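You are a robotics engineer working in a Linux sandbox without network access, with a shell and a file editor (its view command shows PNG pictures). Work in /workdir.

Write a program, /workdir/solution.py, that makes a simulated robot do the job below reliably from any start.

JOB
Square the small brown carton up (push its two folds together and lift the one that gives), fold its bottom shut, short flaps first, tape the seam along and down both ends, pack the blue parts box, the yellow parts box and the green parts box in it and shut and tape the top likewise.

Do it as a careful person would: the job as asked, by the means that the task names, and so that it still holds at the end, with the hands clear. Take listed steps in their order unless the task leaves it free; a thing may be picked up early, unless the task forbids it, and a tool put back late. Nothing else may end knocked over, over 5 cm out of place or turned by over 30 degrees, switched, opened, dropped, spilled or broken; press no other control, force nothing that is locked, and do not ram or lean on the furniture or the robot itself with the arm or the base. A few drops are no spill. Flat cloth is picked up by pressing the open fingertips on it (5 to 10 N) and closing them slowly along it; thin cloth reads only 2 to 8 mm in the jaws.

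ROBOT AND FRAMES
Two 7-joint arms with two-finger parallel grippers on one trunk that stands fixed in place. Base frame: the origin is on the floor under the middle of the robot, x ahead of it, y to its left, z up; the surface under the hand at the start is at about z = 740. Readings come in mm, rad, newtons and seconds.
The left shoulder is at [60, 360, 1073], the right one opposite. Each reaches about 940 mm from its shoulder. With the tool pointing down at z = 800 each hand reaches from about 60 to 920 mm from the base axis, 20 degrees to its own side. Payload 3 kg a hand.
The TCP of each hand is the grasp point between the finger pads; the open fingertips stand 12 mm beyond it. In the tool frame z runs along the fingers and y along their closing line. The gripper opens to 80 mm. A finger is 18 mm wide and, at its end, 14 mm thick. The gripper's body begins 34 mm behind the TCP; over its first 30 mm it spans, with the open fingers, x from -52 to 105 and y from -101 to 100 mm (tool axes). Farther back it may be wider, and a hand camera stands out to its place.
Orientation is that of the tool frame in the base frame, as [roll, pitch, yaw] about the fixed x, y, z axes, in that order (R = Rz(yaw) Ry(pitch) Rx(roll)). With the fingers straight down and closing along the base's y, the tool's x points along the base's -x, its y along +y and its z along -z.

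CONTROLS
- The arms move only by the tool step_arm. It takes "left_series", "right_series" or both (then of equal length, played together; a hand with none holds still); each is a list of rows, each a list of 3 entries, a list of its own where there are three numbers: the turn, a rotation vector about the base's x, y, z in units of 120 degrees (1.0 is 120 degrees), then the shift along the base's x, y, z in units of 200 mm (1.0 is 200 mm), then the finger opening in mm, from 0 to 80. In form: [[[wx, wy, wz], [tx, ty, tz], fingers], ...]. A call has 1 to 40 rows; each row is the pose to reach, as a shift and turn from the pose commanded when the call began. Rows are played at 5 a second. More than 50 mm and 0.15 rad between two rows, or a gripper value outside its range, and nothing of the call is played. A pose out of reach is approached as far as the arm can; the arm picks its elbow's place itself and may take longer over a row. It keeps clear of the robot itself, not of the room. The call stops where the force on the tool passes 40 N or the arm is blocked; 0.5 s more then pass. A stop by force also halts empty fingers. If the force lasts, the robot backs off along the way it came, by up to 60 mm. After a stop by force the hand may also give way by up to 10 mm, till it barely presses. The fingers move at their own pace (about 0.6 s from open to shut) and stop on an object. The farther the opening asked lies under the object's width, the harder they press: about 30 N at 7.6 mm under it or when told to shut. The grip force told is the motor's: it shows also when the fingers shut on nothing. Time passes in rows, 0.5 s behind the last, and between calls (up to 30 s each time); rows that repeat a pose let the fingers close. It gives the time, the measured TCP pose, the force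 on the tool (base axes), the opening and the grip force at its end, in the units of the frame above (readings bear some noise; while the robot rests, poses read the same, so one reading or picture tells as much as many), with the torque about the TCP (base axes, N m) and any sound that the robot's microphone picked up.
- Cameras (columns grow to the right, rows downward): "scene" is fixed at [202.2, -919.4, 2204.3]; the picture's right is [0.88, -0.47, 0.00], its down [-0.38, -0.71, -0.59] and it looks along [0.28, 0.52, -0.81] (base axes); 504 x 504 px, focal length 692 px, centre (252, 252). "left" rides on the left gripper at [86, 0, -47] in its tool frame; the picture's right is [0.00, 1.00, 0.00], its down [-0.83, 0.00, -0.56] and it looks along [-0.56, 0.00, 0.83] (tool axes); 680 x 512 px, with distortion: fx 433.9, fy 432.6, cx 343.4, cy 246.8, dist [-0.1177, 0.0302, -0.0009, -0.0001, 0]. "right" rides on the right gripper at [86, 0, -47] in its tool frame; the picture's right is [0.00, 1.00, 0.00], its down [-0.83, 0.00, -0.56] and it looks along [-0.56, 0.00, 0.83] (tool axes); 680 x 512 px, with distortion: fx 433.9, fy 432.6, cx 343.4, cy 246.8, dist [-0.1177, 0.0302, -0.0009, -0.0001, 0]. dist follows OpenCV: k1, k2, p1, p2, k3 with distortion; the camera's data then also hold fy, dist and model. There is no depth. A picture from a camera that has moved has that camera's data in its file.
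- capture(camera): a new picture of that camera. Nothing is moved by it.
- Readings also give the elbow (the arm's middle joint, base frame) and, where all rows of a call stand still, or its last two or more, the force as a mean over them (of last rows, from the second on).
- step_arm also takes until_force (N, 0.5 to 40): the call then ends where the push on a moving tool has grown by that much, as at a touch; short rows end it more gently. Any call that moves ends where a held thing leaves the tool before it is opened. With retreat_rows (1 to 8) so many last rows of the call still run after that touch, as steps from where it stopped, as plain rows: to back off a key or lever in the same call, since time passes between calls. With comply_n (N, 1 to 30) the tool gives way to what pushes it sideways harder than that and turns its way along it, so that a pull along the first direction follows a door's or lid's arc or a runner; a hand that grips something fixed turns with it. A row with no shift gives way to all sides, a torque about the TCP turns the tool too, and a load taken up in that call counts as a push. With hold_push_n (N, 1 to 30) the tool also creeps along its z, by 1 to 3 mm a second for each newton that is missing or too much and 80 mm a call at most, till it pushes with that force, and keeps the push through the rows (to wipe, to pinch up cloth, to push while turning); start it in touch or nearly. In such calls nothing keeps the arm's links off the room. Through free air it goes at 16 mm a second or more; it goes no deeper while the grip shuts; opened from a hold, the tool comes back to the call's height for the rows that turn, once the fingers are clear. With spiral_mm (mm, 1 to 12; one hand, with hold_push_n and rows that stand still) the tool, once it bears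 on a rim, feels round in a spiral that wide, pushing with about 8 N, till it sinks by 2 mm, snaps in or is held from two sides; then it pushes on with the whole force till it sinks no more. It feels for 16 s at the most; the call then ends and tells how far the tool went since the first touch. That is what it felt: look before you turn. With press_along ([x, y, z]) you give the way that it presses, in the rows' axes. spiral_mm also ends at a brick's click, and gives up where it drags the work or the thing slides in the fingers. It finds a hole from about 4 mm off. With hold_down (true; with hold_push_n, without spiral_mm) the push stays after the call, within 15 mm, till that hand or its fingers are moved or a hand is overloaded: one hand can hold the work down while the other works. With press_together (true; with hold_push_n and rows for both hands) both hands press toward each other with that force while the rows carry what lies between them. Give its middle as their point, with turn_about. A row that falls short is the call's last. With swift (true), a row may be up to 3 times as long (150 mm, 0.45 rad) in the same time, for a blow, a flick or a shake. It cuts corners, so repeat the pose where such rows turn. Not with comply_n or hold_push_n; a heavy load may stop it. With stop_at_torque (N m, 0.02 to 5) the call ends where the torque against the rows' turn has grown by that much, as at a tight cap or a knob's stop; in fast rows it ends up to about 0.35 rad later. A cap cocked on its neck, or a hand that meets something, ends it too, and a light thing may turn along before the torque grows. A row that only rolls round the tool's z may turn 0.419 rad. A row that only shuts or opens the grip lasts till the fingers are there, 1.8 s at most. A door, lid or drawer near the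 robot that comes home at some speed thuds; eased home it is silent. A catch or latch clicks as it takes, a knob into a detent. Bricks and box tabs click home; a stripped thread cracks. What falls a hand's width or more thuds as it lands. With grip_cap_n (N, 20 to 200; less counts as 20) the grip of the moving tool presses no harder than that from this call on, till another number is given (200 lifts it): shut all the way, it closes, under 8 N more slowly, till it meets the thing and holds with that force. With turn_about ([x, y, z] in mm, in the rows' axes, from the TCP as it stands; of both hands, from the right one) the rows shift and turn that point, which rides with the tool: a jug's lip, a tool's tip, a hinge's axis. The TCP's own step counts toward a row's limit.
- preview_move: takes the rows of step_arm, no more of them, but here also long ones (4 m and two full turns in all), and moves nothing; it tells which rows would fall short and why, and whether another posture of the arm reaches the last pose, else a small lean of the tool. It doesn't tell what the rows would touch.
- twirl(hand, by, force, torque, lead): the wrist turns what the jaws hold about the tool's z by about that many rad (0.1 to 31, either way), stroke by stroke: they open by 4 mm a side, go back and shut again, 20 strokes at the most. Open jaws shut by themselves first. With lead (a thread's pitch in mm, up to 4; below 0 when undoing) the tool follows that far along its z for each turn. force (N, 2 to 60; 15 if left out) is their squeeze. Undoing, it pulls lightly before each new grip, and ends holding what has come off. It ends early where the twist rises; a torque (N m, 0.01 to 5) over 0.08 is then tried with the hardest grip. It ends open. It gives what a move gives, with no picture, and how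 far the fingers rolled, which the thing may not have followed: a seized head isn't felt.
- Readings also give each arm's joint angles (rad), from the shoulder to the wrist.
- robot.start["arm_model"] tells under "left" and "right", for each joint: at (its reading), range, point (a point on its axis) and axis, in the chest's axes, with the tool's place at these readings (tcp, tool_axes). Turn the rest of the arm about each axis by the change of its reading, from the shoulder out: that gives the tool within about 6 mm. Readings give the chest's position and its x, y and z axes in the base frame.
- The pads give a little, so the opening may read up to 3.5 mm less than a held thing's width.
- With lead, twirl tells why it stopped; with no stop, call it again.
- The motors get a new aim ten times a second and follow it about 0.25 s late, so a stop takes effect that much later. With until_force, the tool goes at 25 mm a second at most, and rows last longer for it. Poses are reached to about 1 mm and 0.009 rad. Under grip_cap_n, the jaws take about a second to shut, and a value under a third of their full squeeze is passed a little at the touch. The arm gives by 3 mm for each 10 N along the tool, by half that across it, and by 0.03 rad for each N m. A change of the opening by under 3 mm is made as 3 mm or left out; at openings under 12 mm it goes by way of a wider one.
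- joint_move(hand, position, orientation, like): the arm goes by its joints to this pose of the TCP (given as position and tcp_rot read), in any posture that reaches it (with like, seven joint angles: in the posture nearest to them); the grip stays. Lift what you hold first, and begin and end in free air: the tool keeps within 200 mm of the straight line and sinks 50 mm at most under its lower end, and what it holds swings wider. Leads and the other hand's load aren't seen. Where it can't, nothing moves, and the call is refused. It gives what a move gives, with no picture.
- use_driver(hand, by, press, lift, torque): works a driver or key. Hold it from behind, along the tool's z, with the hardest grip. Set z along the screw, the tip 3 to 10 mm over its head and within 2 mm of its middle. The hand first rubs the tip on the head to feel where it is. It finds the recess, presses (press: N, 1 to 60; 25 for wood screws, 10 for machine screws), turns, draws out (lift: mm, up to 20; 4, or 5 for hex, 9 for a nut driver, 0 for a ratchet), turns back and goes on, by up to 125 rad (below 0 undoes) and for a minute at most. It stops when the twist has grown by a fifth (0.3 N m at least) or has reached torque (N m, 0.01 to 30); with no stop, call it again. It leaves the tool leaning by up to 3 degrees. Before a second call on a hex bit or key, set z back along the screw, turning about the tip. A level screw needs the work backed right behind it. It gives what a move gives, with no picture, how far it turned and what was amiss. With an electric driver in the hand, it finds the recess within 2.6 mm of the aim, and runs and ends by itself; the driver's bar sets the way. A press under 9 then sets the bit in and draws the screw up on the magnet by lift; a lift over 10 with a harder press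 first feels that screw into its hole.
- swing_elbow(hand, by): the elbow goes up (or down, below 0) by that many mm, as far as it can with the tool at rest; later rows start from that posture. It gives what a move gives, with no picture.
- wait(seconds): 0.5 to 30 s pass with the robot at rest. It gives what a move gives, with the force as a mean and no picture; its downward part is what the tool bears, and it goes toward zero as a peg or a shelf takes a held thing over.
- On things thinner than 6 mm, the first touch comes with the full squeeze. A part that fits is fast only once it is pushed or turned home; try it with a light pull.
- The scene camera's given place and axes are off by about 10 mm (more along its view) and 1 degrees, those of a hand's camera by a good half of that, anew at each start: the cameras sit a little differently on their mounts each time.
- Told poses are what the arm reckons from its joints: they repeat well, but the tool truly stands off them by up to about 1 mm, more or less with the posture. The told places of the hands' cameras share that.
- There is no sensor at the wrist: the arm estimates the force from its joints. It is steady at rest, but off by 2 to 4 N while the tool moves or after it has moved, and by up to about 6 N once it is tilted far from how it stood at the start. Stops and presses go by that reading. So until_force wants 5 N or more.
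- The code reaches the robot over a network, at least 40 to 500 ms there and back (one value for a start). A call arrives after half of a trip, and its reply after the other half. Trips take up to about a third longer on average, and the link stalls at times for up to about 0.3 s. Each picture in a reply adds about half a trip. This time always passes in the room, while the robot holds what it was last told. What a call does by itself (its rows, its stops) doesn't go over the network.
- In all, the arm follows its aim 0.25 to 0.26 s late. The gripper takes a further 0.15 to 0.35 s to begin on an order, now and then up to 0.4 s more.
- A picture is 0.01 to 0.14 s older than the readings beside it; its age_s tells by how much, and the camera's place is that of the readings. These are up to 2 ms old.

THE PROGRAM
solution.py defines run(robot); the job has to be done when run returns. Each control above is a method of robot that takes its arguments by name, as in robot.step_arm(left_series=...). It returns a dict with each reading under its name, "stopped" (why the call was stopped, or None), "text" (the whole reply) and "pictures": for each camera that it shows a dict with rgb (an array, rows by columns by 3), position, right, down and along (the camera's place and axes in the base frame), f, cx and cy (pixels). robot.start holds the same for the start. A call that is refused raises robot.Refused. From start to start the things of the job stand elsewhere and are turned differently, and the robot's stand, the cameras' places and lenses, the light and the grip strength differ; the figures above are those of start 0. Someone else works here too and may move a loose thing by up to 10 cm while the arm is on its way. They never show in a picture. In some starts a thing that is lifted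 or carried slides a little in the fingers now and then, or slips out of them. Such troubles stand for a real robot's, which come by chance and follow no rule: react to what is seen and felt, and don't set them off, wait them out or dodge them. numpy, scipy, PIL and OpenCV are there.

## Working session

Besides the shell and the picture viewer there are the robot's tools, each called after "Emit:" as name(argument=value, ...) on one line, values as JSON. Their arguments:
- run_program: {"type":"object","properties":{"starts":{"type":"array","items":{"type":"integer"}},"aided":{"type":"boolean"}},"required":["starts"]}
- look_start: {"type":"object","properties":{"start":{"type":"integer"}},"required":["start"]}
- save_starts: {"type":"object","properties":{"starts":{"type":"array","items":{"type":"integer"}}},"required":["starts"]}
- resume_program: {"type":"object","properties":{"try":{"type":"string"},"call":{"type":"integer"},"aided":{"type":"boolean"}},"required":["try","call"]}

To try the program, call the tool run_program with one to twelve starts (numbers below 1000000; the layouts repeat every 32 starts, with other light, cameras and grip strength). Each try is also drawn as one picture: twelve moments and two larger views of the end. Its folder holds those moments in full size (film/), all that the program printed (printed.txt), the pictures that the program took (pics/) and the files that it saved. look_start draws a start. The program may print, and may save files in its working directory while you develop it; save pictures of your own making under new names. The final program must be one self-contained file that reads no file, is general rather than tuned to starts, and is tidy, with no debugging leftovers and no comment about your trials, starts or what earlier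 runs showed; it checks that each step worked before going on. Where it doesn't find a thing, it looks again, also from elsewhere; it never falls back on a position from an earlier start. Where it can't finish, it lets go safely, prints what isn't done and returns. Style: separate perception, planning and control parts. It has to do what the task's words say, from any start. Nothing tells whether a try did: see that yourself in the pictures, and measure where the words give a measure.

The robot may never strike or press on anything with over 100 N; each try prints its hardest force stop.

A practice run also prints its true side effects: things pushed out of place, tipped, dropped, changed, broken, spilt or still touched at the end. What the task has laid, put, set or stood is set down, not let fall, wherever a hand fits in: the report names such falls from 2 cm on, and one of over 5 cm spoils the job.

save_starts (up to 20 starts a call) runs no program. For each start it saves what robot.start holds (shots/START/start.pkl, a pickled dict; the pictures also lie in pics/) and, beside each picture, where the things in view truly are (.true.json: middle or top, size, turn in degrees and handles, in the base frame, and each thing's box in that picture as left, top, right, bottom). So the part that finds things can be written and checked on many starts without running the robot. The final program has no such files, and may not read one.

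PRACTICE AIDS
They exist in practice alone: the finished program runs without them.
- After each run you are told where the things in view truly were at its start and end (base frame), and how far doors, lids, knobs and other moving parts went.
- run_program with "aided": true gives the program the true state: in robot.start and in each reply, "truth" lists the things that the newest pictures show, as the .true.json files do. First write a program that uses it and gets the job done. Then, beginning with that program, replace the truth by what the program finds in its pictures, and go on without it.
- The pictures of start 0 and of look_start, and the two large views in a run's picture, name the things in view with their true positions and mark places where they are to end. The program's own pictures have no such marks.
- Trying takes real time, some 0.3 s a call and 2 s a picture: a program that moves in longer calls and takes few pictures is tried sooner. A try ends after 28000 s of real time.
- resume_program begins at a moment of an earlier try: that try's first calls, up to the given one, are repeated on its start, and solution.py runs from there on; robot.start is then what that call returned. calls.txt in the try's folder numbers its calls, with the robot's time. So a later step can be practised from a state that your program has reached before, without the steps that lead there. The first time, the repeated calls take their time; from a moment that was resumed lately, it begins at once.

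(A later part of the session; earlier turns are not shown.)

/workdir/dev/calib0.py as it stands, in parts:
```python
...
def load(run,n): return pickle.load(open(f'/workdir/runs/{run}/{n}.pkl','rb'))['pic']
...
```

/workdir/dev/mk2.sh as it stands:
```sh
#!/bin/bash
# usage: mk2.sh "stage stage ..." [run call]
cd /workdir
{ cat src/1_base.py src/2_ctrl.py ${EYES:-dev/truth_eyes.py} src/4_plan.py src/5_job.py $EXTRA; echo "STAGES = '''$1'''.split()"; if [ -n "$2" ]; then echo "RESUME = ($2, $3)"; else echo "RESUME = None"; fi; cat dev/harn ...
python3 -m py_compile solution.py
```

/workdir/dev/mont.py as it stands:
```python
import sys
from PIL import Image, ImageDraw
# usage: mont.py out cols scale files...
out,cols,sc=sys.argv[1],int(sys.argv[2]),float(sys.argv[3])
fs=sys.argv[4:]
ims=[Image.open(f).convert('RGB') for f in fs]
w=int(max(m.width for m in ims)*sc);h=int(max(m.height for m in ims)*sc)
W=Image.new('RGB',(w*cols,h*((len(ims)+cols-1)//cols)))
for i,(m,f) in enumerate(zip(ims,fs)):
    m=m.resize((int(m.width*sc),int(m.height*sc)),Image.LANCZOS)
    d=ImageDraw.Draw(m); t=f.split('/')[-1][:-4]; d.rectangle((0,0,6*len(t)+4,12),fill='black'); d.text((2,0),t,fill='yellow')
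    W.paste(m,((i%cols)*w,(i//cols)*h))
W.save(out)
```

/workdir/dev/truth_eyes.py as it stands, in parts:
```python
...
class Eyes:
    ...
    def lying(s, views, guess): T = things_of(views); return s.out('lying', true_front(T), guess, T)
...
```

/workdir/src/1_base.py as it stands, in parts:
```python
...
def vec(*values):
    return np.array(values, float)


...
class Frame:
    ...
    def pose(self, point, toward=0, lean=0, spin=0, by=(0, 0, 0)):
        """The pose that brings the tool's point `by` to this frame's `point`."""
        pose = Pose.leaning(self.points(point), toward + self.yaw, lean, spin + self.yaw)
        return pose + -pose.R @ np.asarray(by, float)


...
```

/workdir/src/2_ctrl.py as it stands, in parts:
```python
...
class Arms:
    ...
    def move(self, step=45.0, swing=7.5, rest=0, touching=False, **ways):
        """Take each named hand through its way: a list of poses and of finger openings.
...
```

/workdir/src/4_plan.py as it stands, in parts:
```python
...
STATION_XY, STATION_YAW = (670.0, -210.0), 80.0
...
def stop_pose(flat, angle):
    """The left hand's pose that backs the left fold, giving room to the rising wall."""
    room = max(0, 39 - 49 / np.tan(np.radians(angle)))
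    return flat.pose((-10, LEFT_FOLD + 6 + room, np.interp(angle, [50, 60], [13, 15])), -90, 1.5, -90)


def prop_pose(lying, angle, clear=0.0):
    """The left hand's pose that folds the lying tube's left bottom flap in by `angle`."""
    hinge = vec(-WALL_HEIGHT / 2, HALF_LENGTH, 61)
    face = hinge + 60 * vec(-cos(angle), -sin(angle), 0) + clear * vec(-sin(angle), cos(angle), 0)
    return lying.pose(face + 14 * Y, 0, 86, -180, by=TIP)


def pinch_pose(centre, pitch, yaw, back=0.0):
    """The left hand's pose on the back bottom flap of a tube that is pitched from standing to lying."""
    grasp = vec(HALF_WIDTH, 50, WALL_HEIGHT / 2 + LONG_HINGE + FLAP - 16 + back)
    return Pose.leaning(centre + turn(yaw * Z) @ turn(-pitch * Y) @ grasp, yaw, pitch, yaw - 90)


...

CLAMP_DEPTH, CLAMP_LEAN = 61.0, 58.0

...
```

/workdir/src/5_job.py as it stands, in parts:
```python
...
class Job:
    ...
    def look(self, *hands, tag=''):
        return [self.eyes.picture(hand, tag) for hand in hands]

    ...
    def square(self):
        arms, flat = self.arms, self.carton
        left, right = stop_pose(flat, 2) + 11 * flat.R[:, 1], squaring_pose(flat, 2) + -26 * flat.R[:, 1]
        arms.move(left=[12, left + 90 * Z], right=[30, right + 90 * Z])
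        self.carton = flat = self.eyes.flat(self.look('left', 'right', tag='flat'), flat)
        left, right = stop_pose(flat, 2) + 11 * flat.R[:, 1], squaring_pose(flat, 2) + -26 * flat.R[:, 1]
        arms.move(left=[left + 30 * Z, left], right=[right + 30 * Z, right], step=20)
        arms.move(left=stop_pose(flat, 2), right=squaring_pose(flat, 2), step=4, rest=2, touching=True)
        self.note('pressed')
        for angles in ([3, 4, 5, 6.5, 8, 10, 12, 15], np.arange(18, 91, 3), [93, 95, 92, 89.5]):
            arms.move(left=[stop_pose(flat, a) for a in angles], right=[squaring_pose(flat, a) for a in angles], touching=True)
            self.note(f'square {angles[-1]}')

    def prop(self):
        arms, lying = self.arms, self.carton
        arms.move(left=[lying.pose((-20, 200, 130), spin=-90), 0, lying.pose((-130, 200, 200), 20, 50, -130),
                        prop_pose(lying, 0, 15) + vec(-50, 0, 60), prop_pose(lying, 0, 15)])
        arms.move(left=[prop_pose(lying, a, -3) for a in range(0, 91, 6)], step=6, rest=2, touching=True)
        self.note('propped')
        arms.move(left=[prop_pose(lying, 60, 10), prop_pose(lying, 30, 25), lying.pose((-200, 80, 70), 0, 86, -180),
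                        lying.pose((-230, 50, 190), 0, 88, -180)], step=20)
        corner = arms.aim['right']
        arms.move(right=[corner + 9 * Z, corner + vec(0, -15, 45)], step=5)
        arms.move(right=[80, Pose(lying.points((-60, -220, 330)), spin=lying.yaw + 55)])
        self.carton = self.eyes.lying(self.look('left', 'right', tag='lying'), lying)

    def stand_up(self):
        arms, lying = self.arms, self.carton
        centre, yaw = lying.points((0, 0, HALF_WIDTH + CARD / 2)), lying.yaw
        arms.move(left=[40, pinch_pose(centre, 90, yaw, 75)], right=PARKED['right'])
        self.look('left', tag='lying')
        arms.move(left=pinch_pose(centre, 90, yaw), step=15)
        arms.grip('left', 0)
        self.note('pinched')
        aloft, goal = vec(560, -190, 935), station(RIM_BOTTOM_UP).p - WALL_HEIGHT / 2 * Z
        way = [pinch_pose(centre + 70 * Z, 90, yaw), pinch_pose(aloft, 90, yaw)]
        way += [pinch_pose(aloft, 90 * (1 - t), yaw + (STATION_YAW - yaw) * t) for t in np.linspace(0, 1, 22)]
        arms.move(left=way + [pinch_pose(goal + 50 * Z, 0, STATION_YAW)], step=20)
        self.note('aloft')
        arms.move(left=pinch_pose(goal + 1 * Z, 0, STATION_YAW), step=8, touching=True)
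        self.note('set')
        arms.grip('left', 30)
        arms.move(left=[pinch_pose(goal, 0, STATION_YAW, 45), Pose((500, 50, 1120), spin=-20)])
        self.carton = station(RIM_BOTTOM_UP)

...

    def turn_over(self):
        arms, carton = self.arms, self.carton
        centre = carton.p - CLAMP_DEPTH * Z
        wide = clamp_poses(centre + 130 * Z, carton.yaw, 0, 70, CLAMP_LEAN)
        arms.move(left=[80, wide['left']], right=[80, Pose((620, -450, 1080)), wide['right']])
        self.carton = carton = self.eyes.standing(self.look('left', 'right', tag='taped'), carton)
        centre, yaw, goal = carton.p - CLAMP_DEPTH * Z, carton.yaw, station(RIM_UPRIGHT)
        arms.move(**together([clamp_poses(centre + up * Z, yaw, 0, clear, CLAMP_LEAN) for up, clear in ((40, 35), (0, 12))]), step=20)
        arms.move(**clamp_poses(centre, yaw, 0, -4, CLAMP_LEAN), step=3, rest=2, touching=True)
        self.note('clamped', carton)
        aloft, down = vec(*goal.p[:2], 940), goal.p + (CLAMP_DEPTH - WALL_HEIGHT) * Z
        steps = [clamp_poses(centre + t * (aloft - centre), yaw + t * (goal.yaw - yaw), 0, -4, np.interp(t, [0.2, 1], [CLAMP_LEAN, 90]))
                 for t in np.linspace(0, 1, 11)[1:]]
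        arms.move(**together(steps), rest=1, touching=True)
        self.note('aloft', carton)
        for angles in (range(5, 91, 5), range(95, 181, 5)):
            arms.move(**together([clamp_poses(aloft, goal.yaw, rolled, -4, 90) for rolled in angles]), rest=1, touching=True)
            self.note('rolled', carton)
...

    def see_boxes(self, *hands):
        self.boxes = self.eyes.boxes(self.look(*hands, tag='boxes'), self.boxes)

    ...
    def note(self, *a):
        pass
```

Emit:
resume_program(try="runs/047_start10", call=64, aided=true)

```text
start 10: the program ran to its end; ended at 138 s after 14 calls; force stops 0; side effects: pc carton right is still touched; pc carton back is still touched; pc carton left bottom is still touched; picture: runs/048_start10/film.png
truly, at the start (base frame, mm): small brown carton middle [730.0, -100.0, 742.0], turned -90.0 degrees; blue parts box middle [915.0, 106.0, 760.0], turned 109.0 degrees; small brown carton inside top [685.0, -100.0, 828.0], turned -90.0 degrees; yellow parts box middle [658.0, 217.0, 760.0], turned 137.0 degrees; green parts box middle [815.0, 119.0, 760.0], turned 89.0 degrees; small brown carton back bottom flap middle [636.0, -270.0, 752.0], turned to 0.0 degrees (shut 90.0, open 0.0); small brown carton right bottom flap middle [640.0, -305.0, 745.0], turned to -0.0 degrees (shut 90.0, open 0.0); small brown carton back wall middle [730.0, -270.0, 752.0], turned to 178.0 degrees (shut 90.0, open 0.0); small brown carton right wall middle [730.0, -305.0, 745.0], turned to 2.0 degrees (shut 90.0, open 0.0); small brown carton front bottom flap middle [636.0, -100.0, 742.0], turned to 0.0 degrees (shut 90.0, open 0.0); small brown carton left bottom flap middle [640.0, -65.0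, 749.0], turned to 0.0 degrees (shut 90.0, open 0.0); red button middle [640.0, 380.0, 746.0], turned -90.0 degrees; small brown carton back top flap middle [824.0, -270.0, 752.0], turned to 0.0 degrees (shut 90.0, open 0.0); small brown carton right top flap middle [820.0, -305.0, 745.0], turned to -0.0 degrees (shut 90.0, open 0.0); cream shaft socket middle [633.0, 459.0, 750.0], turned -80.0 degrees; small brown carton left wall middle [730.0, -65.0, 749.0], turned to 2.0 degrees (shut 90.0, open 0.0)
truly, at the end (base frame, mm): small brown carton middle [657.0, -120.0, 742.0], turned -96.0 degrees; blue parts box middle [746.0, 125.0, 760.0], turned 109.0 degrees; yellow parts box middle [824.0, 270.0, 760.0], turned 179.0 degrees; green parts box middle [625.0, 160.0, 760.0], turned 89.0 degrees; small brown carton left bottom flap middle [600.0, -19.0, 832.0], turned to 62.1 degrees (shut 90.0, open 0.0); small brown carton right wall middle [645.0, -231.0, 829.0], turned to 96.9 degrees (shut 90.0, open 0.0); small brown carton left wall middle [670.0, 11.0, 828.0], turned to 96.9 degrees (shut 90.0, open 0.0); small brown carton front bottom flap middle [564.0, -110.0, 742.0], turned to 0.4 degrees (shut 90.0, open 0.0); small brown carton right top flap middle [734.0, -241.0, 829.0], turned to -0.0 degrees (shut 90.0, open 0.0); small brown carton back wall middle [658.0, -100.0, 914.0], turned to 83.1 degrees (shut 90.0, open 0.0); small brown carton right bottom flap middle [555.0, -222.0, 828.0], turned to -0.0 degrees (shut 90.0, open 0.0); small brown carton back bottom flap middle [565.0, -90.0, 921.0], turned to -9.5 degrees (shut 90.0, open 0.0); small brown carton back top flap middle [751.0, -110.0, 915.0], turned to 0.0 degrees (shut 90.0, open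 0.0); small brown carton left top flap middle [760.0, 2.0, 829.0], turned to 0.0 degrees (shut 90.0, open 0.0); small brown carton front top flap middle [750.0, -130.0, 743.0], turned to 0.1 degrees (shut 90.0, open 0.0); red tape gun middle [754.0, -523.0, 769.0], turned 5.0 degrees
truly, parts that move: small brown carton back bottom flap turns from 90 (shut) to 0 (open) degrees: 0 at the start, -9.5 to 0 on the way, -9.5 at the end; small brown carton right bottom flap turns from 90 (shut) to 0 (open) degrees: -0 at the start, -0 to -0 on the way, -0 at the end; small brown carton back wall turns from 90 (shut) to 0 (open) degrees: 178 at the start, 83.1 to 178 on the way, 83.1 at the end; small brown carton right wall turns from 90 (shut) to 0 (open) degrees: 2 at the start, 2 to 96.9 on the way, 96.9 at the end; small brown carton front bottom flap turns from 90 (shut) to 0 (open) degrees: 0 at the start, 0 to 0.4 on the way, 0.4 at the end; small brown carton left bottom flap turns from 90 (shut) to 0 (open) degrees: 0 at the start, 0 to 62.1 on the way, 62.1 at the end; small brown carton back top flap turns from 90 (shut) to 0 (open) degrees: 0 at the start, 0 to 0 on the way, 0 at the end; small brown carton right top flap turns from 90 (shut) to 0 (open) degrees: -0 at the start, -0 to -0 on the way, -0 at the end
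== prop2 @64 t=118 [ 0.3  0.8  0.2  1.8 -0.2  0.5 -1. ] [-0.4  0.4  0.7  2.  -0.4  0.8 -1.1]
[65] before [ 641. -113.  740.] 1.0 lw=95 rw=95 | l lag[1.5 1.7 0.3] F[0.9 4.6 1.3] g12.2 | r lag[ 1.1 -0.3  3.6] F[ 0.8 -2.3  6. ] g29.4
[67] left gone [ 641. -113.  740.] 1.0 lw=96 rw=96 | l lag[0. 0. 0.] F[ 0.4 -1.  -0.9] g0.0 | r lag[0.9 0.7 3.6] F[0.9 0.  5.2] g29.4
[69] ready [ 641. -113.  740.] 1.0 lw=96 rw=96 | l lag[0. 0. 0.] F[ 1.4  3.4 -4.1] g0.0 | r lag[0.8 0.6 3.6] F[-1.4  0.2  7.3] g29.4
[71] prop 30 [ 642. -114.  740.] 1.0 lbf=22 lw=96 rw=96 | l lag[-1.2  2.4  0.3] F[-1.4  8.1 -2.4] g0.0 | r lag[ 1.1 -0.1  3.6] F[ 0.4 -2.1  6.2] g29.4
[72]  [ 642. -114.  740.] 1.0 lbf=22 lw=96 rw=96 | l lag[-1.2  2.4  0.3] F[-1.4  8.1 -2.4] g0.0 | r lag[ 1.1 -0.1  3.6] F[ 0.4 -2.1  6.2] g29.4
[74] prop 60 [ 645. -115.  740.] -1.0 bbf=-4 lbf=50 lw=96 rw=96 | l lag[-2.   1.1  1.4] F[-4.7  9.2 -0.7] g0.0 | r lag[ 1.5 -1.2  3.6] F[ 1.6 -3.6  6. ] g29.4
[75]  [ 645. -115.  740.] -1.0 bbf=-4 lbf=50 lw=96 rw=96 | l lag[-2.   1.1  1.4] F[-4.7  9.2 -0.7] g0.0 | r lag[ 1.5 -1.2  3.6] F[ 1.6 -3.6  6. ] g29.4
[77] prop 90 [ 657. -120.  740.] -6.0 bbf=-9 lbf=62 lw=97 rw=97 | l lag[-3.1  2.8  1.6] F[-8.2 12.8  2. ] g0.0 | r lag[ 2.5 -4.2  3.7] F[ 3.8 -8.9  5.5] g30.4
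[78]  [ 657. -120.  740.] -6.0 bbf=-10 lbf=62 lw=97 rw=97 | l lag[-3.1  2.8  1.6] F[-8.2 12.8  2. ] g0.0 | r lag[ 2.5 -4.2  3.7] F[ 3.8 -8.9  5.5] g30.4
== end @78 t=137 [ 0.8  0.8 -0.   2.  -2.2  1.3 -0.2] [-0.4  0.4  0.7  2.  -0.4  0.8 -1.1]
```

```bash
cd /workdir; python3 - <<'E'
s=open('src/4_plan.py').read()
s=s.replace("room = max(0, 39 - 49 / np.tan(np.radians(angle)))","room = max(0, np.interp(angle, [60, 90], [43, 48]) - 49 / np.tan(np.radians(angle)))")
s=s.replace("FLAP - 16 + back","FLAP - 23 + back")
open('src/4_plan.py','w').write(s)
s=open('src/5_job.py').read()
s=s.replace("""        arms.move(left=pinch_pose(goal + 1 * Z, 0, STATION_YAW), step=8, touching=True)
""","""        self.look('left', tag='aloft')
        arms.move(left=pinch_pose(goal + 28 * Z, 0, STATION_YAW), step=8)
        arms.move(left=pinch_pose(goal - 4 * Z, 0, STATION_YAW), step=3, touching=True, until_force=5)
        self.note(f"{arms.aim['left'].p}")
""")
s=s.replace("""        self.note('pinched')
""","""        self.note('pinched')
        self.look('left', tag='pinched')
""")
s=s.replace("""        arms.move(left=[lying.pose((-20, 200, 130), spin=-90), 0, lying.pose((-130, 200, 200), 20, 50, -130),
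                        prop_pose(lying, 0, 15) + vec(-50, 0, 60), prop_pose(lying, 0, 15)])
""","""        arms.move(left=[lying.pose((-20, 200, 130), spin=-90), 0, lying.pose((-130, 200, 200), 20, 50, -130), lying.pose((-230, 90, 190), 0, 86, -180)])
        self.carton = lying = self.eyes.lying(self.look('left', tag='held'), lying)
        arms.move(left=[prop_pose(lying, 0, 15) + vec(-50, 0, 60), prop_pose(lying, 0, 15)])
""")
open('src/5_job.py','w').write(s)
E
grep "==" runs/047_start10/printed.txt | cut -c1-40; dev/mk2.sh "$(cat dev/ALL)" 46 47
```

```text
== draw_near @47 t=80 [ 0.5  0.6 -0.3  2
== square @56 t=100 [ 0.  -0.4 -0.   2.5
== prop @64 t=118 [ 0.3  0.8  0.2  1.8 -
== stand_up @71 t=140 [ 1.   0.3  0.2  2
== fold_short @79 t=165 [ 0.2 -0.1  0.4 
```

Emit:
resume_program(try="runs/046_start10", call=47, aided=true)

```text
start 10: the program ran to its end; ended at 432 s after 143 calls; force stops 0; side effects: pc sleeves is still touched; picture: runs/049_start10/film.png
truly, at the start (base frame, mm): small brown carton middle [730.0, -100.0, 742.0], turned -90.0 degrees; blue parts box middle [915.0, 106.0, 760.0], turned 109.0 degrees; small brown carton inside top [685.0, -100.0, 828.0], turned -90.0 degrees; yellow parts box middle [658.0, 217.0, 760.0], turned 137.0 degrees; green parts box middle [815.0, 119.0, 760.0], turned 89.0 degrees; small brown carton back bottom flap middle [636.0, -270.0, 752.0], turned to 0.0 degrees (shut 90.0, open 0.0); small brown carton right bottom flap middle [640.0, -305.0, 745.0], turned to -0.0 degrees (shut 90.0, open 0.0); small brown carton back wall middle [730.0, -270.0, 752.0], turned to 178.0 degrees (shut 90.0, open 0.0); small brown carton right wall middle [730.0, -305.0, 745.0],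 turned to 2.0 degrees (shut 90.0, open 0.0); small brown carton front bottom flap middle [636.0, -100.0, 742.0], turned to 0.0 degrees (shut 90.0, open 0.0); small brown carton left bottom flap middle [640.0, -65.0, 749.0], turned to 0.0 degrees (shut 90.0, open 0.0); red button middle [640.0, 380.0, 746.0], turned -90.0 degrees; small brown carton back top flap middle [824.0, -270.0, 752.0], turned to 0.0 degrees (shut 90.0, open 0.0); small brown carton right top flap middle [820.0, -305.0, 745.0], turned to -0.0 degrees (shut 90.0, open 0.0); cream shaft socket middle [633.0, 459.0, 750.0], turned -80.0 degrees; small brown carton left wall middle [730.0, -65.0, 749.0], turned to 2.0 degrees (shut 90.0, open 0.0)
truly, at the end (base frame, mm): small brown carton middle [608.0, -405.0, 863.0], turned 81.0 degrees; blue parts box middle [567.0, -204.0, 1004.0], turned 166.0 degrees; yellow parts box middle [824.0, 270.0, 760.0], turned 179.0 degrees; green parts box middle [625.0, 160.0, 760.0], turned 89.0 degrees; small brown carton left top flap middle [533.0, -310.0, 985.0], turned to 0.2 degrees (shut 90.0, open 0.0); small brown carton left wall middle [622.0, -324.0, 985.0], turned to 87.7 degrees (shut 90.0, open 0.0); small brown carton back top flap middle [544.0, -218.0, 864.0], turned to -1.4 degrees (shut 90.0, open 0.0); small brown carton back wall middle [636.0, -234.0, 864.0], turned to 92.3 degrees (shut 90.0, open 0.0); small brown carton back bottom flap middle [679.0, -284.0, 862.0], turned to 90.1 degrees (shut 90.0, open 0.0); small brown carton front top flap middle [516.0, -390.0, 863.0], turned to 1.0 degrees (shut 90.0, open 0.0); small brown carton front bottom flap middle [665.0, -371.0, 865.0], turned to 90.1 degrees (shut 90.0, open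 0.0); small brown carton right top flap middle [534.0, -301.0, 742.0], turned to 0.9 degrees (shut 90.0, open 0.0)
truly, parts that move: small brown carton back bottom flap turns from 90 (shut) to 0 (open) degrees: 0 at the start, -3 to 90.3 on the way, 90.1 at the end; small brown carton right bottom flap turns from 90 (shut) to 0 (open) degrees: -0 at the start, -0.2 to 120.2 on the way, 89.9 at the end; small brown carton back wall turns from 90 (shut) to 0 (open) degrees: 178 at the start, 90.1 to 178 on the way, 92.3 at the end; small brown carton right wall turns from 90 (shut) to 0 (open) degrees: 2 at the start, 2 to 89.9 on the way, 87.7 at the end; small brown carton front bottom flap turns from 90 (shut) to 0 (open) degrees: 0 at the start, -3.9 to 90.3 on the way, 90.1 at the end; small brown carton left bottom flap turns from 90 (shut) to 0 (open) degrees: 0 at the start, 0 to 117.2 on the way, 89.9 at the end; small brown carton back top flap turns from 90 (shut) to 0 (open) degrees: 0 at the start, -1.5 to 2.3 on the way, -1.4 at the end; small brown carton right top flap turns from 90 (shut) to 0 (open) degrees: -0 at the start, -0 to 0.9 on the way, 0.9 at the end
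4=2.04
[154] rolled | l lag[ 6.  -3.   1.7] F[5.5 2.3 5.2] g79.0 | r lag[-4.1  0.1 -0.7] F[-6.9  3.1 -1.7] g80.0 Mx8 j4=2.00
[156] rolled | l lag[ 5.5 -1.5 -1.5] F[ 6.9  2.2 -3.7] g80.0 | r lag[-4.3 -0.4 -0.7] F[-8.6  0.7 -1.6] g80.0 Mx14 j4=1.97
[158] low | l lag[ 4.3 -1.   0.7] F[4.3 2.5 0.3] g80.0 | r lag[-4.3 -0.4  0. ] F[-5.5 -0.8 -0.9] g80.0 Mx7 j4=2.01
[160] down | l lag[ 5.  -1.   0.1] F[ 6.7  1.4 -0.2] g80.0 | r lag[-3.7  0.1 -0.5] F[-6.8  0.7 -0.6] g80.0 Mx2 j4=1.99
   SEE boxes b[746.0, 125.0, 760.0] 109 t0 y[824.0, 270.0, 760.0] 179 t0 g[625.0, 160.0, 760.0] 89 t0
   SEE standing [ 588.5 -197.5  839.6] 166.0 bbf=90 btf=-1 fbf=90 ftf=1 lbf=90 lw=88 rtf=1 rw=88
== pack('blue',1) @165 t=380 [-0.5 -0.4  0.4  2.5  0.2  1.1 -0.6] [-0.9 -0.1  0.8  2.   0.1  1.1  1. ]
[165] [(np.str_('blue'), 'lift', 'left', [728.0, 6.0])] | l lag[0. 0. 0.] F[ 1.3 -1.  -1.3] g80.0 | r lag[0. 0. 0.] F[0.6 0.9 1.2] g80.0
[167] parked right [-0.9 -0.4  0.4  2.4  0.1  1.1 -0.6] [-0.5 -0.3 -0.   2.4 -0.   1.1 -0.5] [ 449.4 -559.9 1079.7] | l lag[ 0.5 -0.4 -0.2] F[-0.5 -0.2 -0.2] g80.0 | r lag[0. 0. 0.] F[0.  1.2 0.4] g80.0
   SEE boxes b[746.0, 125.0, 760.0] 109 t0 y[824.0, 270.0, 760.0] 179 t0 g[625.0, 160.0, 760.0] 89 t0
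   SEE boxes b[746.0, 125.0, 760.0] 109 t0 y[824.0, 270.0, 760.0] 179 t0 g[625.0, 160.0, 760.0] 89 t0
[173] picked | l lag[-0.2 -0.1  0. ] F[ 0.8 -0.4 -1.7] g50.9 | r lag[ 0.   0.  -0.1] F[ 0.4  0.5 -0.8] g80.0
[176] set | l lag[ 0.4  0.4 -0.2] F[ 0.7 -1.3 -1.9] g50.9 | r lag[ 0.   0.1 -0.1] F[ 0.8  0.6 -0.6] g80.0
   SEE boxes b[728.0, 6.0, 760.0] 30 t0 y[824.0, 270.0, 760.0] 179 t0 g[625.0, 160.0, 760.0] 89 t0
[181] parked left [-0.7 -0.5  0.6  2.5  0.3  1.1 -0.6] [-0.  -0.4 -0.   2.5 -0.   1.1 -0.4] [ 480.   379.9 1079.4] | l lag[0. 0. 0.] F[ 0.4  0.9 -0.3] g65.9 | r lag[ 0.   0.1 -0.1] F[ 1.   1.7 -0.8] g80.0
   SEE boxes b[728.0, 6.0, 760.0] 30 t0 y[824.0, 270.0, 760.0] 179 t0 g[625.0, 160.0, 760.0] 89 t0
   SEE boxes b[728.0, 6.0, 760.0] 30 t0 y[824.0, 270.0, 760.0] 179 t0 g[625.0, 160.0, 760.0] 89 t0
[187] picked | l lag[-0.2  0.1  0.1] F[ 0.5  2.  -0.6] g65.9 | r lag[ 0.3 -0.2  0.3] F[-0.6  0.8 -1.1] g50.9
TROUBLE a move was halted (left hand out of reach, approached as far as the arm can: row 12 (row 12: the arm would meet the other arm; short by 8.0 mm and 0.017 rad))
[189] at | l lag[0. 0. 0.] F[-2.  -2.  -0.7] g65.9 | r lag[ 0.4  0.1 -0.1] F[0.3 0.5 2.6] g50.9
{'left': array([ 354.5, -105.5, 1071.7]), 'right': array([ 560.7, -200.6, 1016.3])}
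```

```bash
cd /workdir; head -100 runs/049_start10/printed.txt | cut -c1-190 | sed -n 8,84p
```

```text
[61] pressed | l lag[ 1.7  7.6 -0.8] F[-0.3 14.6  3.3] g12.2 | r lag[ 0.1 -8.7  0.5] F[  0.1 -17.1  -1.1] g29.4
[62] square 15 | l lag[ 1.7  6.5 -1. ] F[-1.  12.   1.3] g12.2 | r lag[ 0.8 -5.8  1.5] F[  1.6 -12.8   0.7] g29.4
[63] square 90 | l lag[1.  2.1 1.3] F[0.3 6.8 2.6] g12.2 | r lag[ 0.7 -1.   4.1] F[-1.8 -3.2  9.4] g29.8
[64] square 89.5 | l lag[0.9 1.9 1. ] F[-0.6  7.1  2.7] g12.2 | r lag[ 1.7 -0.6  4.1] F[-0.7 -2.1  6.3] g29.8
== prop @64 t=118 [ 0.3  0.8  0.2  1.8 -0.2  0.5 -1. ] [-0.4  0.4  0.7  2.  -0.4  0.8 -1.1]
   SEE lying [638. -97. 740.] 1.0 lw=90 rw=90
[68] propped | l lag[-2.1 -0.6 -0.1] F[-2.3  6.1 -3.2] g0.0 | r lag[ 2.3 -0.8  4.1] F[ 2.9 -0.9  4.8] g29.4
   SEE lying [640. -82. 740.] 0.0 bbf=-1 fbf=-2 lbf=42 lw=84 rw=84
== stand_up @73 t=142 [ 1.   0.3  0.2  2.4 -1.9  1.5 -0.4] [-0.6 -0.1  0.7  2.2  0.1  1.1 -0.9]
[77] pinched | l lag[-0.2 -0.5  1.3] F[ 2.3  4.2 -1.6] g3.2 | r lag[-0.1  0.   0. ] F[1.1 0.1 0.2] g80.0
[79] aloft | l lag[0. 0. 0.] F[ 1.7  0.6 -1.3] g3.2 | r lag[0.  0.2 0.1] F[ 1.4 -0.2 -0.7] g80.0
[82] [ 635.5 -116.3 1002.4] | l lag[0. 0. 0.] F[ 1.1 -0.1 -1.1] g3.2 | r lag[0.2 0.2 0. ] F[ 1.3 -0.4 -0.8] g80.0
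[82] set | l lag[0. 0. 0.] F[ 1.1 -0.1 -1.1] g3.2 | r lag[0.2 0.2 0. ] F[ 1.3 -0.4 -0.8] g80.0
== fold_short @84 t=168 [ 0.2 -0.1  0.4  2.   0.   1.2  0.2] [-0.9 -0.4  0.4  2.4  0.2  1.1 -0.6]
[85] parked left [-0.1 -0.4  0.   2.5  0.   1.1 -0.4] [-0.1 -0.4  0.   2.5  0.   1.1 -0.4] [ 479.4  380.  1080.8] | l lag[0. 0. 0.] F[ 1.   1.3 -0.8] g30.4 | r lag[0.2 0.3 0. ] F[ 1.6  0.  -
   SEE standing [ 677.5 -211.   923. ] 80.3 fbf=-4 lbf=42 lw=82 rw=82
[89] on edge | l lag[-0.2 -0.1  0.2] F[ 0.6  0.6 -1.6] g30.4 | r lag[0.6 0.6 5.6] F[ 0.8  1.5 11.3] g0.0
[90] bent | l lag[-0.1 -0.1  0.1] F[ 0.3 -0.8 -0.7] g30.4 | r lag[ 0.7 -0.8  0.2] F[0.7 0.3 3.7] g0.0
   SEE standing [ 683.5 -218.5  923. ] 76.1 bbf=-1 fbf=-1 lbf=42 lw=88 rbf=97 rw=88
[95] on edge | l lag[0.2 0.  0. ] F[0.5 1.6 0. ] g30.4 | r lag[ 0.6 -0.7  0.4] F[-0.2  0.4 -1.1] g0.0
[96] bent | l lag[ 0.2 -0.1  0. ] F[ 2.5 -0.4 -1.3] g30.4 | r lag[ 1.  -1.4  2.3] F[2.8 0.1 4.6] g0.0
== fold_long @97 t=206 [-0.1 -0.4  0.   2.5  0.   1.1 -0.4] [-0.4  0.1  0.6  2.   0.1  0.9  2. ]
   SEE standing [ 675.5 -213.5  923. ] 76.1 bbf=-1 fbf=-2 lbf=88 lw=88 rbf=63 rw=88
[101] shorts held | l lag[ 0.   0.2 -0.9] F[ 0.7  2.3 -3.4] g0.0 | r lag[ 0.3 -0.3  0.7] F[0.7 0.7 1.4] g79.4
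[104] long 60 | l lag[ 0.3 -1.1  3.9] F[ 1.4 -1.1  3.9] g0.0 | r lag[0.2 0.7 0.8] F[1.4 3.1 2.1] g79.7
[106] long 90 | l lag[ 1.2 -0.   2. ] F[ 1.1  2.  -0.6] g0.0 | r lag[-0.1  0.1  0. ] F[-0.1  0.9 -1.3] g79.7
   SEE standing [ 680.5 -219.5  923. ] 76.1 bbf=44 btf=1 fbf=-1 lbf=84 lw=88 rbf=89 rw=88
[112] long 90 | l lag[1.1 0.4 1.9] F[1.1 3.5 0.5] g0.0 | r lag[-0.2  0.4  0.4] F[ 0.2  2.  -2. ] g79.7
   SEE standing [ 675.5 -226.   923. ] 77.2 bbf=38 fbf=45 ftf=1 lbf=89 lw=88 rbf=89 rw=88
[117] longs held | l lag[ 1.  -1.9 11.9] F[ 2.4  2.5 19.1] g80.0 | r lag[-0.7  0.4  0.9] F[ 0.   1.7 -2.1] g79.7
   SEE standing [ 675.5 -226.   923. ] 77.2 bbf=90 fbf=90 ftf=1 lbf=90 lw=88 rbf=90 rw=88
== take_gun @118 t=256 [ 0.5  0.7  0.6  1.7 -2.2  0.9 -0.9] [-0.6  0.   0.5  1.9  1.   1.2  1.4]
   SEE gun [ 718.8 -543.   769. ] 5.0 
[124] gun | l lag[ 1.  -1.8 11.9] F[ 0.8  3.3 19.8] g80.0 | r lag[0. 0. 0.] F[ 0.3 -0.2 -3.1] g21.8
== tape @124 t=270 [ 0.5  0.7  0.6  1.7 -2.2  0.9 -0.9] [-0.8  0.1  0.6  2.2 -0.1  0.9 -0.2]
[125] start | l lag[-1.7 -1.5 11.9] F[ 3.8 -1.  18.4] g80.0 | r lag[0. 0. 0.] F[ 2.3 -0.3 -5.1] g21.8 Mx14 j4=1.20
[128] roll (-128, -62, 86)  | l lag[-1.6 -1.6 11.9] F[ 3.5 -1.8 18.7] g80.0 | r lag[-0.9 -1.9  0.4] F[ 1.4 -3.3 -5.7] g22.1 Mx-68 j4=1.37
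[129] roll (-116, -6, 86) rip | l lag[-1.9 -1.3 12.6] F[ 3.6 -1.  20.3] g80.0 | r lag[-0.5 -2.   0. ] F[ 2.9 -2.5 -5.6] g22.7 Mx-89 j4=1.43
[130] roll (-114, 15, 90) rip, rip | l lag[-1.5 -1.4 11.8] F[ 3.  -2.  17.8] g80.0 | r lag[1.2 0.4 3.7] F[2.5 1.7 1.9] g21.8 Mx18 j4=1.37
[131] roll (0, 15, 90) rip, rip, rip | l lag[-1.4 -1.4 11.8] F[ 2.8 -1.5 18.5] g80.0 | r lag[ 0.9 -0.3  3.3] F[2.3 0.9 4.4] g21.8 Mx19 j4=1.89
[137] roll (121, 15, 90) rip, rip, rip | l lag[ 0.7 -1.8 11.2] F[-2.4  2.5 21.3] g80.0 | r lag[1.2 0.9 0.8] F[ 2.5  4.5 -0.4] g21.8 Mx76 j4=2.31
[138] roll (130, -4, 22) rip | l lag[ 1.2 -2.2 11.3] F[-2.3  2.  21.8] g80.0 | r lag[ 0.9  2.2 -0.5] F[ 1.5  7.7 -4.5] g22.1 Mx91 j4=2.92
[139] roll (124, -54, 22) rip | l lag[ 1.2 -2.2 11.3] F[-3.2  2.4 21. ] g80.0 | r lag[ 1.2  2.1 -0.4] F[ 1.1  8.3 -4.9] g23.0 Mx99 j4=2.85
[140] roll (215, -40, 72)  | l lag[ 1.1 -2.4 11.3] F[-3.4  2.7 21.5] g80.0 | r lag[ 0.9 -0.1 -0.3] F[ 1.6  0.8 -5.8] g22.1 Mx15 j4=2.80
[141] off snap | l lag[ 2.6  0.4 11.3] F[-2.7 -2.5 21.2] g80.0 | r lag[0. 0. 0.] F[ 0.8  0.5 -4.7] g21.8
== put_gun @142 t=334 [-0.3  1.   1.2  1.5 -0.   0.8 -1.3] [-1.3  0.1  1.   2.2 -0.1  0.9 -0.2]
[144] gun down | l lag[-0.1  0.1  0.1] F[-3.2 -2.7 -0.2] g80.0 | r lag[ 0.8 -0.8  1.6] F[-1.  -0.5  3.8] g21.8
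   SEE gun [ 719.8 -543.   769. ] 5.0 
== turn_over @147 t=343 [-0.3  1.   1.2  1.5 -0.   0.8 -1.3] [-0.9  0.7  0.7  1.6 -0.5  1.  -0.1]
   SEE standing [ 676. -226.  923.] 77.3 bbf=90 fbf=90 ftf=1 lbf=90 lw=88 rbf=90 rw=88
[152] clamped | l lag[ 4.7 -1.8  0.1] F[ 6.   1.5 -0.6] g80.0 | r lag[-4.7 -1.2 -0.3] F[-5.8 -0.1 -0.4] g80.0 Mx-3 j4=2.10
[153] aloft | l lag[ 5.  -2.  -0.3] F[ 3.9  3.1 -0.7] g80.0 | r lag[-4.8 -0.7 -0.4] F[-7.2  1.6 -1.2] g80.0 Mx8 j4=2.04
[154] rolled | l lag[ 6.  -3.   1.7] F[5.5 2.3 5.2] g79.0 | r lag[-4.1  0.1 -0.7] F[-6.9  3.1 -1.7] g80.0 Mx8 j4=2.00
[156] rolled | l lag[ 5.5 -1.5 -1.5] F[ 6.9  2.2 -3.7] g80.0 | r lag[-4.3 -0.4 -0.7] F[-8.6  0.7 -1.6] g80.0 Mx14 j4=1.97
[158] low | l lag[ 4.3 -1.   0.7] F[4.3 2.5 0.3] g80.0 | r lag[-4.3 -0.4  0. ] F[-5.5 -0.8 -0.9] g80.0 Mx7 j4=2.01
[160] down | l lag[ 5.  -1.   0.1] F[ 6.7  1.4 -0.2] g80.0 | r lag[-3.7  0.1 -0.5] F[-6.8  0.7 -0.6] g80.0 Mx2 j4=1.99
   SEE boxes b[746.0, 125.0, 760.0] 109 t0 y[824.0, 270.0, 760.0] 179 t0 g[625.0, 160.0, 760.0] 89 t0
   SEE standing [ 588.5 -197.5  839.6] 166.0 bbf=90 btf=-1 fbf=90 ftf=1 lbf=90 lw=88 rtf=1 rw=88
== pack('blue',1) @165 t=380 [-0.5 -0.4  0.4  2.5  0.2  1.1 -0.6] [-0.9 -0.1  0.8  2.   0.1  1.1  1. ]
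[165] [(np.str_('blue'), 'lift', 'left', [728.0, 6.0])] | l lag[0. 0. 0.] F[ 1.3 -1.  -1.3] g80.0 | r lag[0. 0. 0.] F[0.6 0.9 1.2] g80.0
[167] parked right [-0.9 -0.4  0.4  2.4  0.1  1.1 -0.6] [-0.5 -0.3 -0.   2.4 -0.   1.1 -0.5] [ 449.4 -559.9 1079.7] | l lag[ 0.5 -0.4 -0.2] F[-0.5 -0.2 -0.2] g80.0 | r lag[0. 0. 0.] F[0.  1.
   SEE boxes b[746.0, 125.0, 760.0] 109 t0 y[824.0, 270.0, 760.0] 179 t0 g[625.0, 160.0, 760.0] 89 t0
   SEE boxes b[746.0, 125.0, 760.0] 109 t0 y[824.0, 270.0, 760.0] 179 t0 g[625.0, 160.0, 760.0] 89 t0
[173] picked | l lag[-0.2 -0.1  0. ] F[ 0.8 -0.4 -1.7] g50.9 | r lag[ 0.   0.  -0.1] F[ 0.4  0.5 -0.8] g80.0
[176] set | l lag[ 0.4  0.4 -0.2] F[ 0.7 -1.3 -1.9] g50.9 | r lag[ 0.   0.1 -0.1] F[ 0.8  0.6 -0.6] g80.0
   SEE boxes b[728.0, 6.0, 760.0] 30 t0 y[824.0, 270.0, 760.0] 179 t0 g[625.0, 160.0, 760.0] 89 t0
[181] parked left [-0.7 -0.5  0.6  2.5  0.3  1.1 -0.6] [-0.  -0.4 -0.   2.5 -0.   1.1 -0.4] [ 480.   379.9 1079.4] | l lag[0. 0. 0.] F[ 0.4  0.9 -0.3] g65.9 | r lag[ 0.   0.1 -0.1] F[ 1.   1
   SEE boxes b[728.0, 6.0, 760.0] 30 t0 y[824.0, 270.0, 760.0] 179 t0 g[625.0, 160.0, 760.0] 89 t0
   SEE boxes b[728.0, 6.0, 760.0] 30 t0 y[824.0, 270.0, 760.0] 179 t0 g[625.0, 160.0, 760.0] 89 t0
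[187] picked | l lag[-0.2  0.1  0.1] F[ 0.5  2.  -0.6] g65.9 | r lag[ 0.3 -0.2  0.3] F[-0.6  0.8 -1.1] g50.9
TROUBLE a move was halted (left hand out of reach, approached as far as the arm can: row 12 (row 12: the arm would meet the other arm; short by 8.0 mm and 0.017 rad))
[189] at | l lag[0. 0. 0.] F[-2.  -2.  -0.7] g65.9 | r lag[ 0.4  0.1 -0.1] F[0.3 0.5 2.6] g50.9
{'left': array([ 354.5, -105.5, 1071.7]), 'right': array([ 560.7, -200.6, 1016.3])}
```

View /workdir/runs/049_start10/film.png

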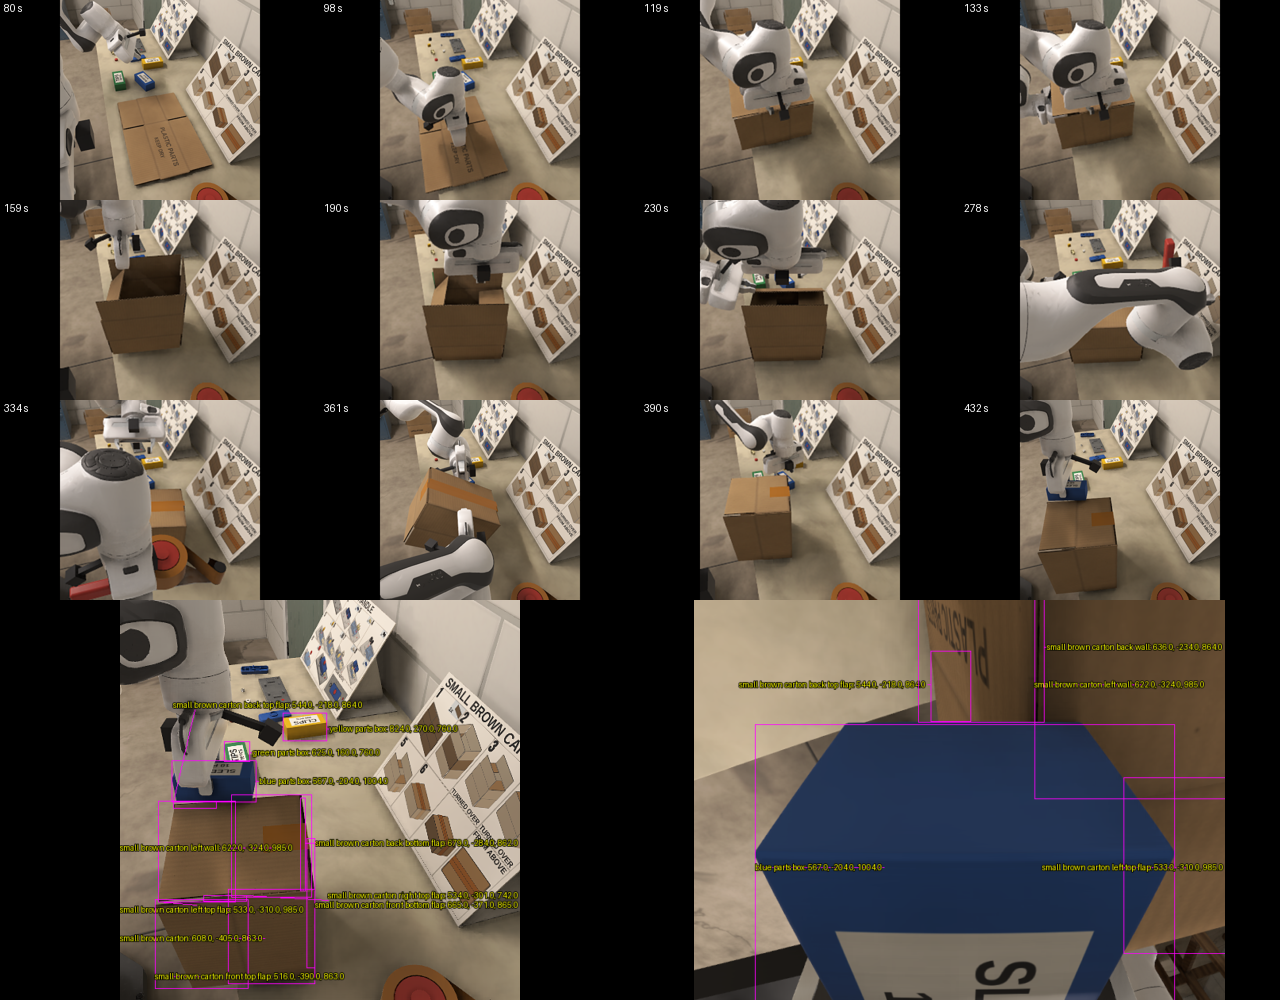

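```bash
cd /workdir; python3 dev/mont.py /tmp/m.png 3 0.9 runs/049_start10/v15[5-9]_flip*.png runs/049_start10/v149*.png runs/049_start10/v150*.png runs/049_start10/v164*.png; python3 - <<'E'
import pickle,glob
for f in sorted(glob.glob('/workdir/runs/049_start10/v15*_flip_s.pkl')):
    d=pickle.load(open(f,'rb'))
    print(f[-16:],[(x['name'][19:],x.get('centre') or x.get('top'),x.get('tilt')) for x in d['truth'] if 'carton' in x['name'] and ('wall' in x['name'] or x['name'][19:] in('','inside'))])
E
```

```text
/v155_flip_s.pkl [('', [637.0, -293.0, 921.0], 90), ('inside', [671.0, -209.0, 959.0], None), ('back wall', [665.0, -121.0, 917.0], None), ('right wall', [755.0, -220.0, 857.0], None), ('left wall', [547.0, -193.0, 981.0], None)]
/v157_flip_s.pkl [('', [627.0, -290.0, 970.0], 89), ('inside', [681.0, -208.0, 971.0], None), ('back wall', [646.0, -117.0, 967.0], None), ('right wall', [635.0, -201.0, 847.0], None), ('left wall', [638.0, -206.0, 1090.0], None)]
/v159_flip_s.pkl [('', [623.0, -291.0, 863.0], 88), ('back wall', [654.0, -120.0, 864.0], None), ('right wall', [640.0, -201.0, 742.0], None), ('left wall', [638.0, -210.0, 985.0], None)]
```

View /tmp/m.png

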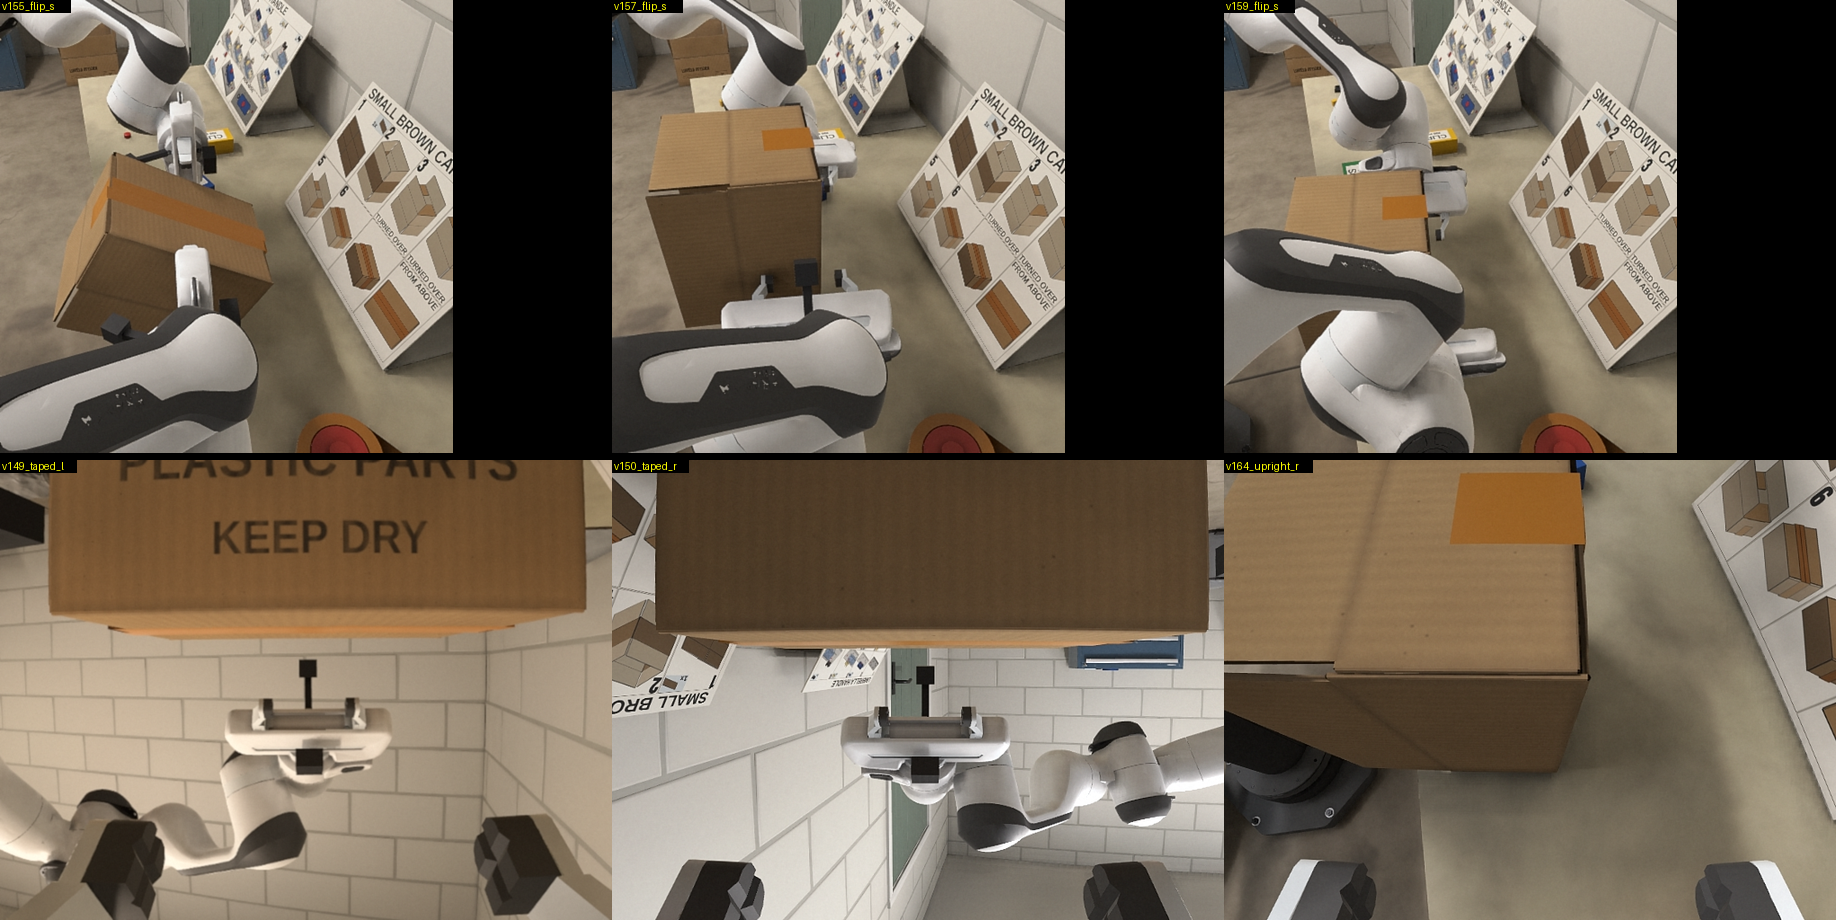

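```bash
cd /workdir; python3 - <<'E'
s=open('src/5_job.py').read()
a=s.index('    def turn_over'); b=s.index('    def see_boxes')
t=s[a:b].replace("left=[80, wide['left']], right=[80, Pose","left=[14, wide['left']], right=[14, Pose").replace(", -4, ",", -CLAMP_SQUEEZE, ").replace("step=3, rest=2, touching=True)\n        self.note('clamped'","step=4, rest=2, touching=True)\n        self.note('clamped'")
s=s[:a]+t+s[b:]
open('src/5_job.py','w').write(s)
s=open('src/4_plan.py').read()
s=s.replace("CLAMP_DEPTH, CLAMP_LEAN = 61.0, 58.0","CLAMP_DEPTH, CLAMP_LEAN, CLAMP_SQUEEZE = 61.0, 58.0, 9.0")
open('src/4_plan.py','w').write(s)
E
dev/mk2.sh "$(cat dev/ALL)" 49 147
```

```text
(no output)
```

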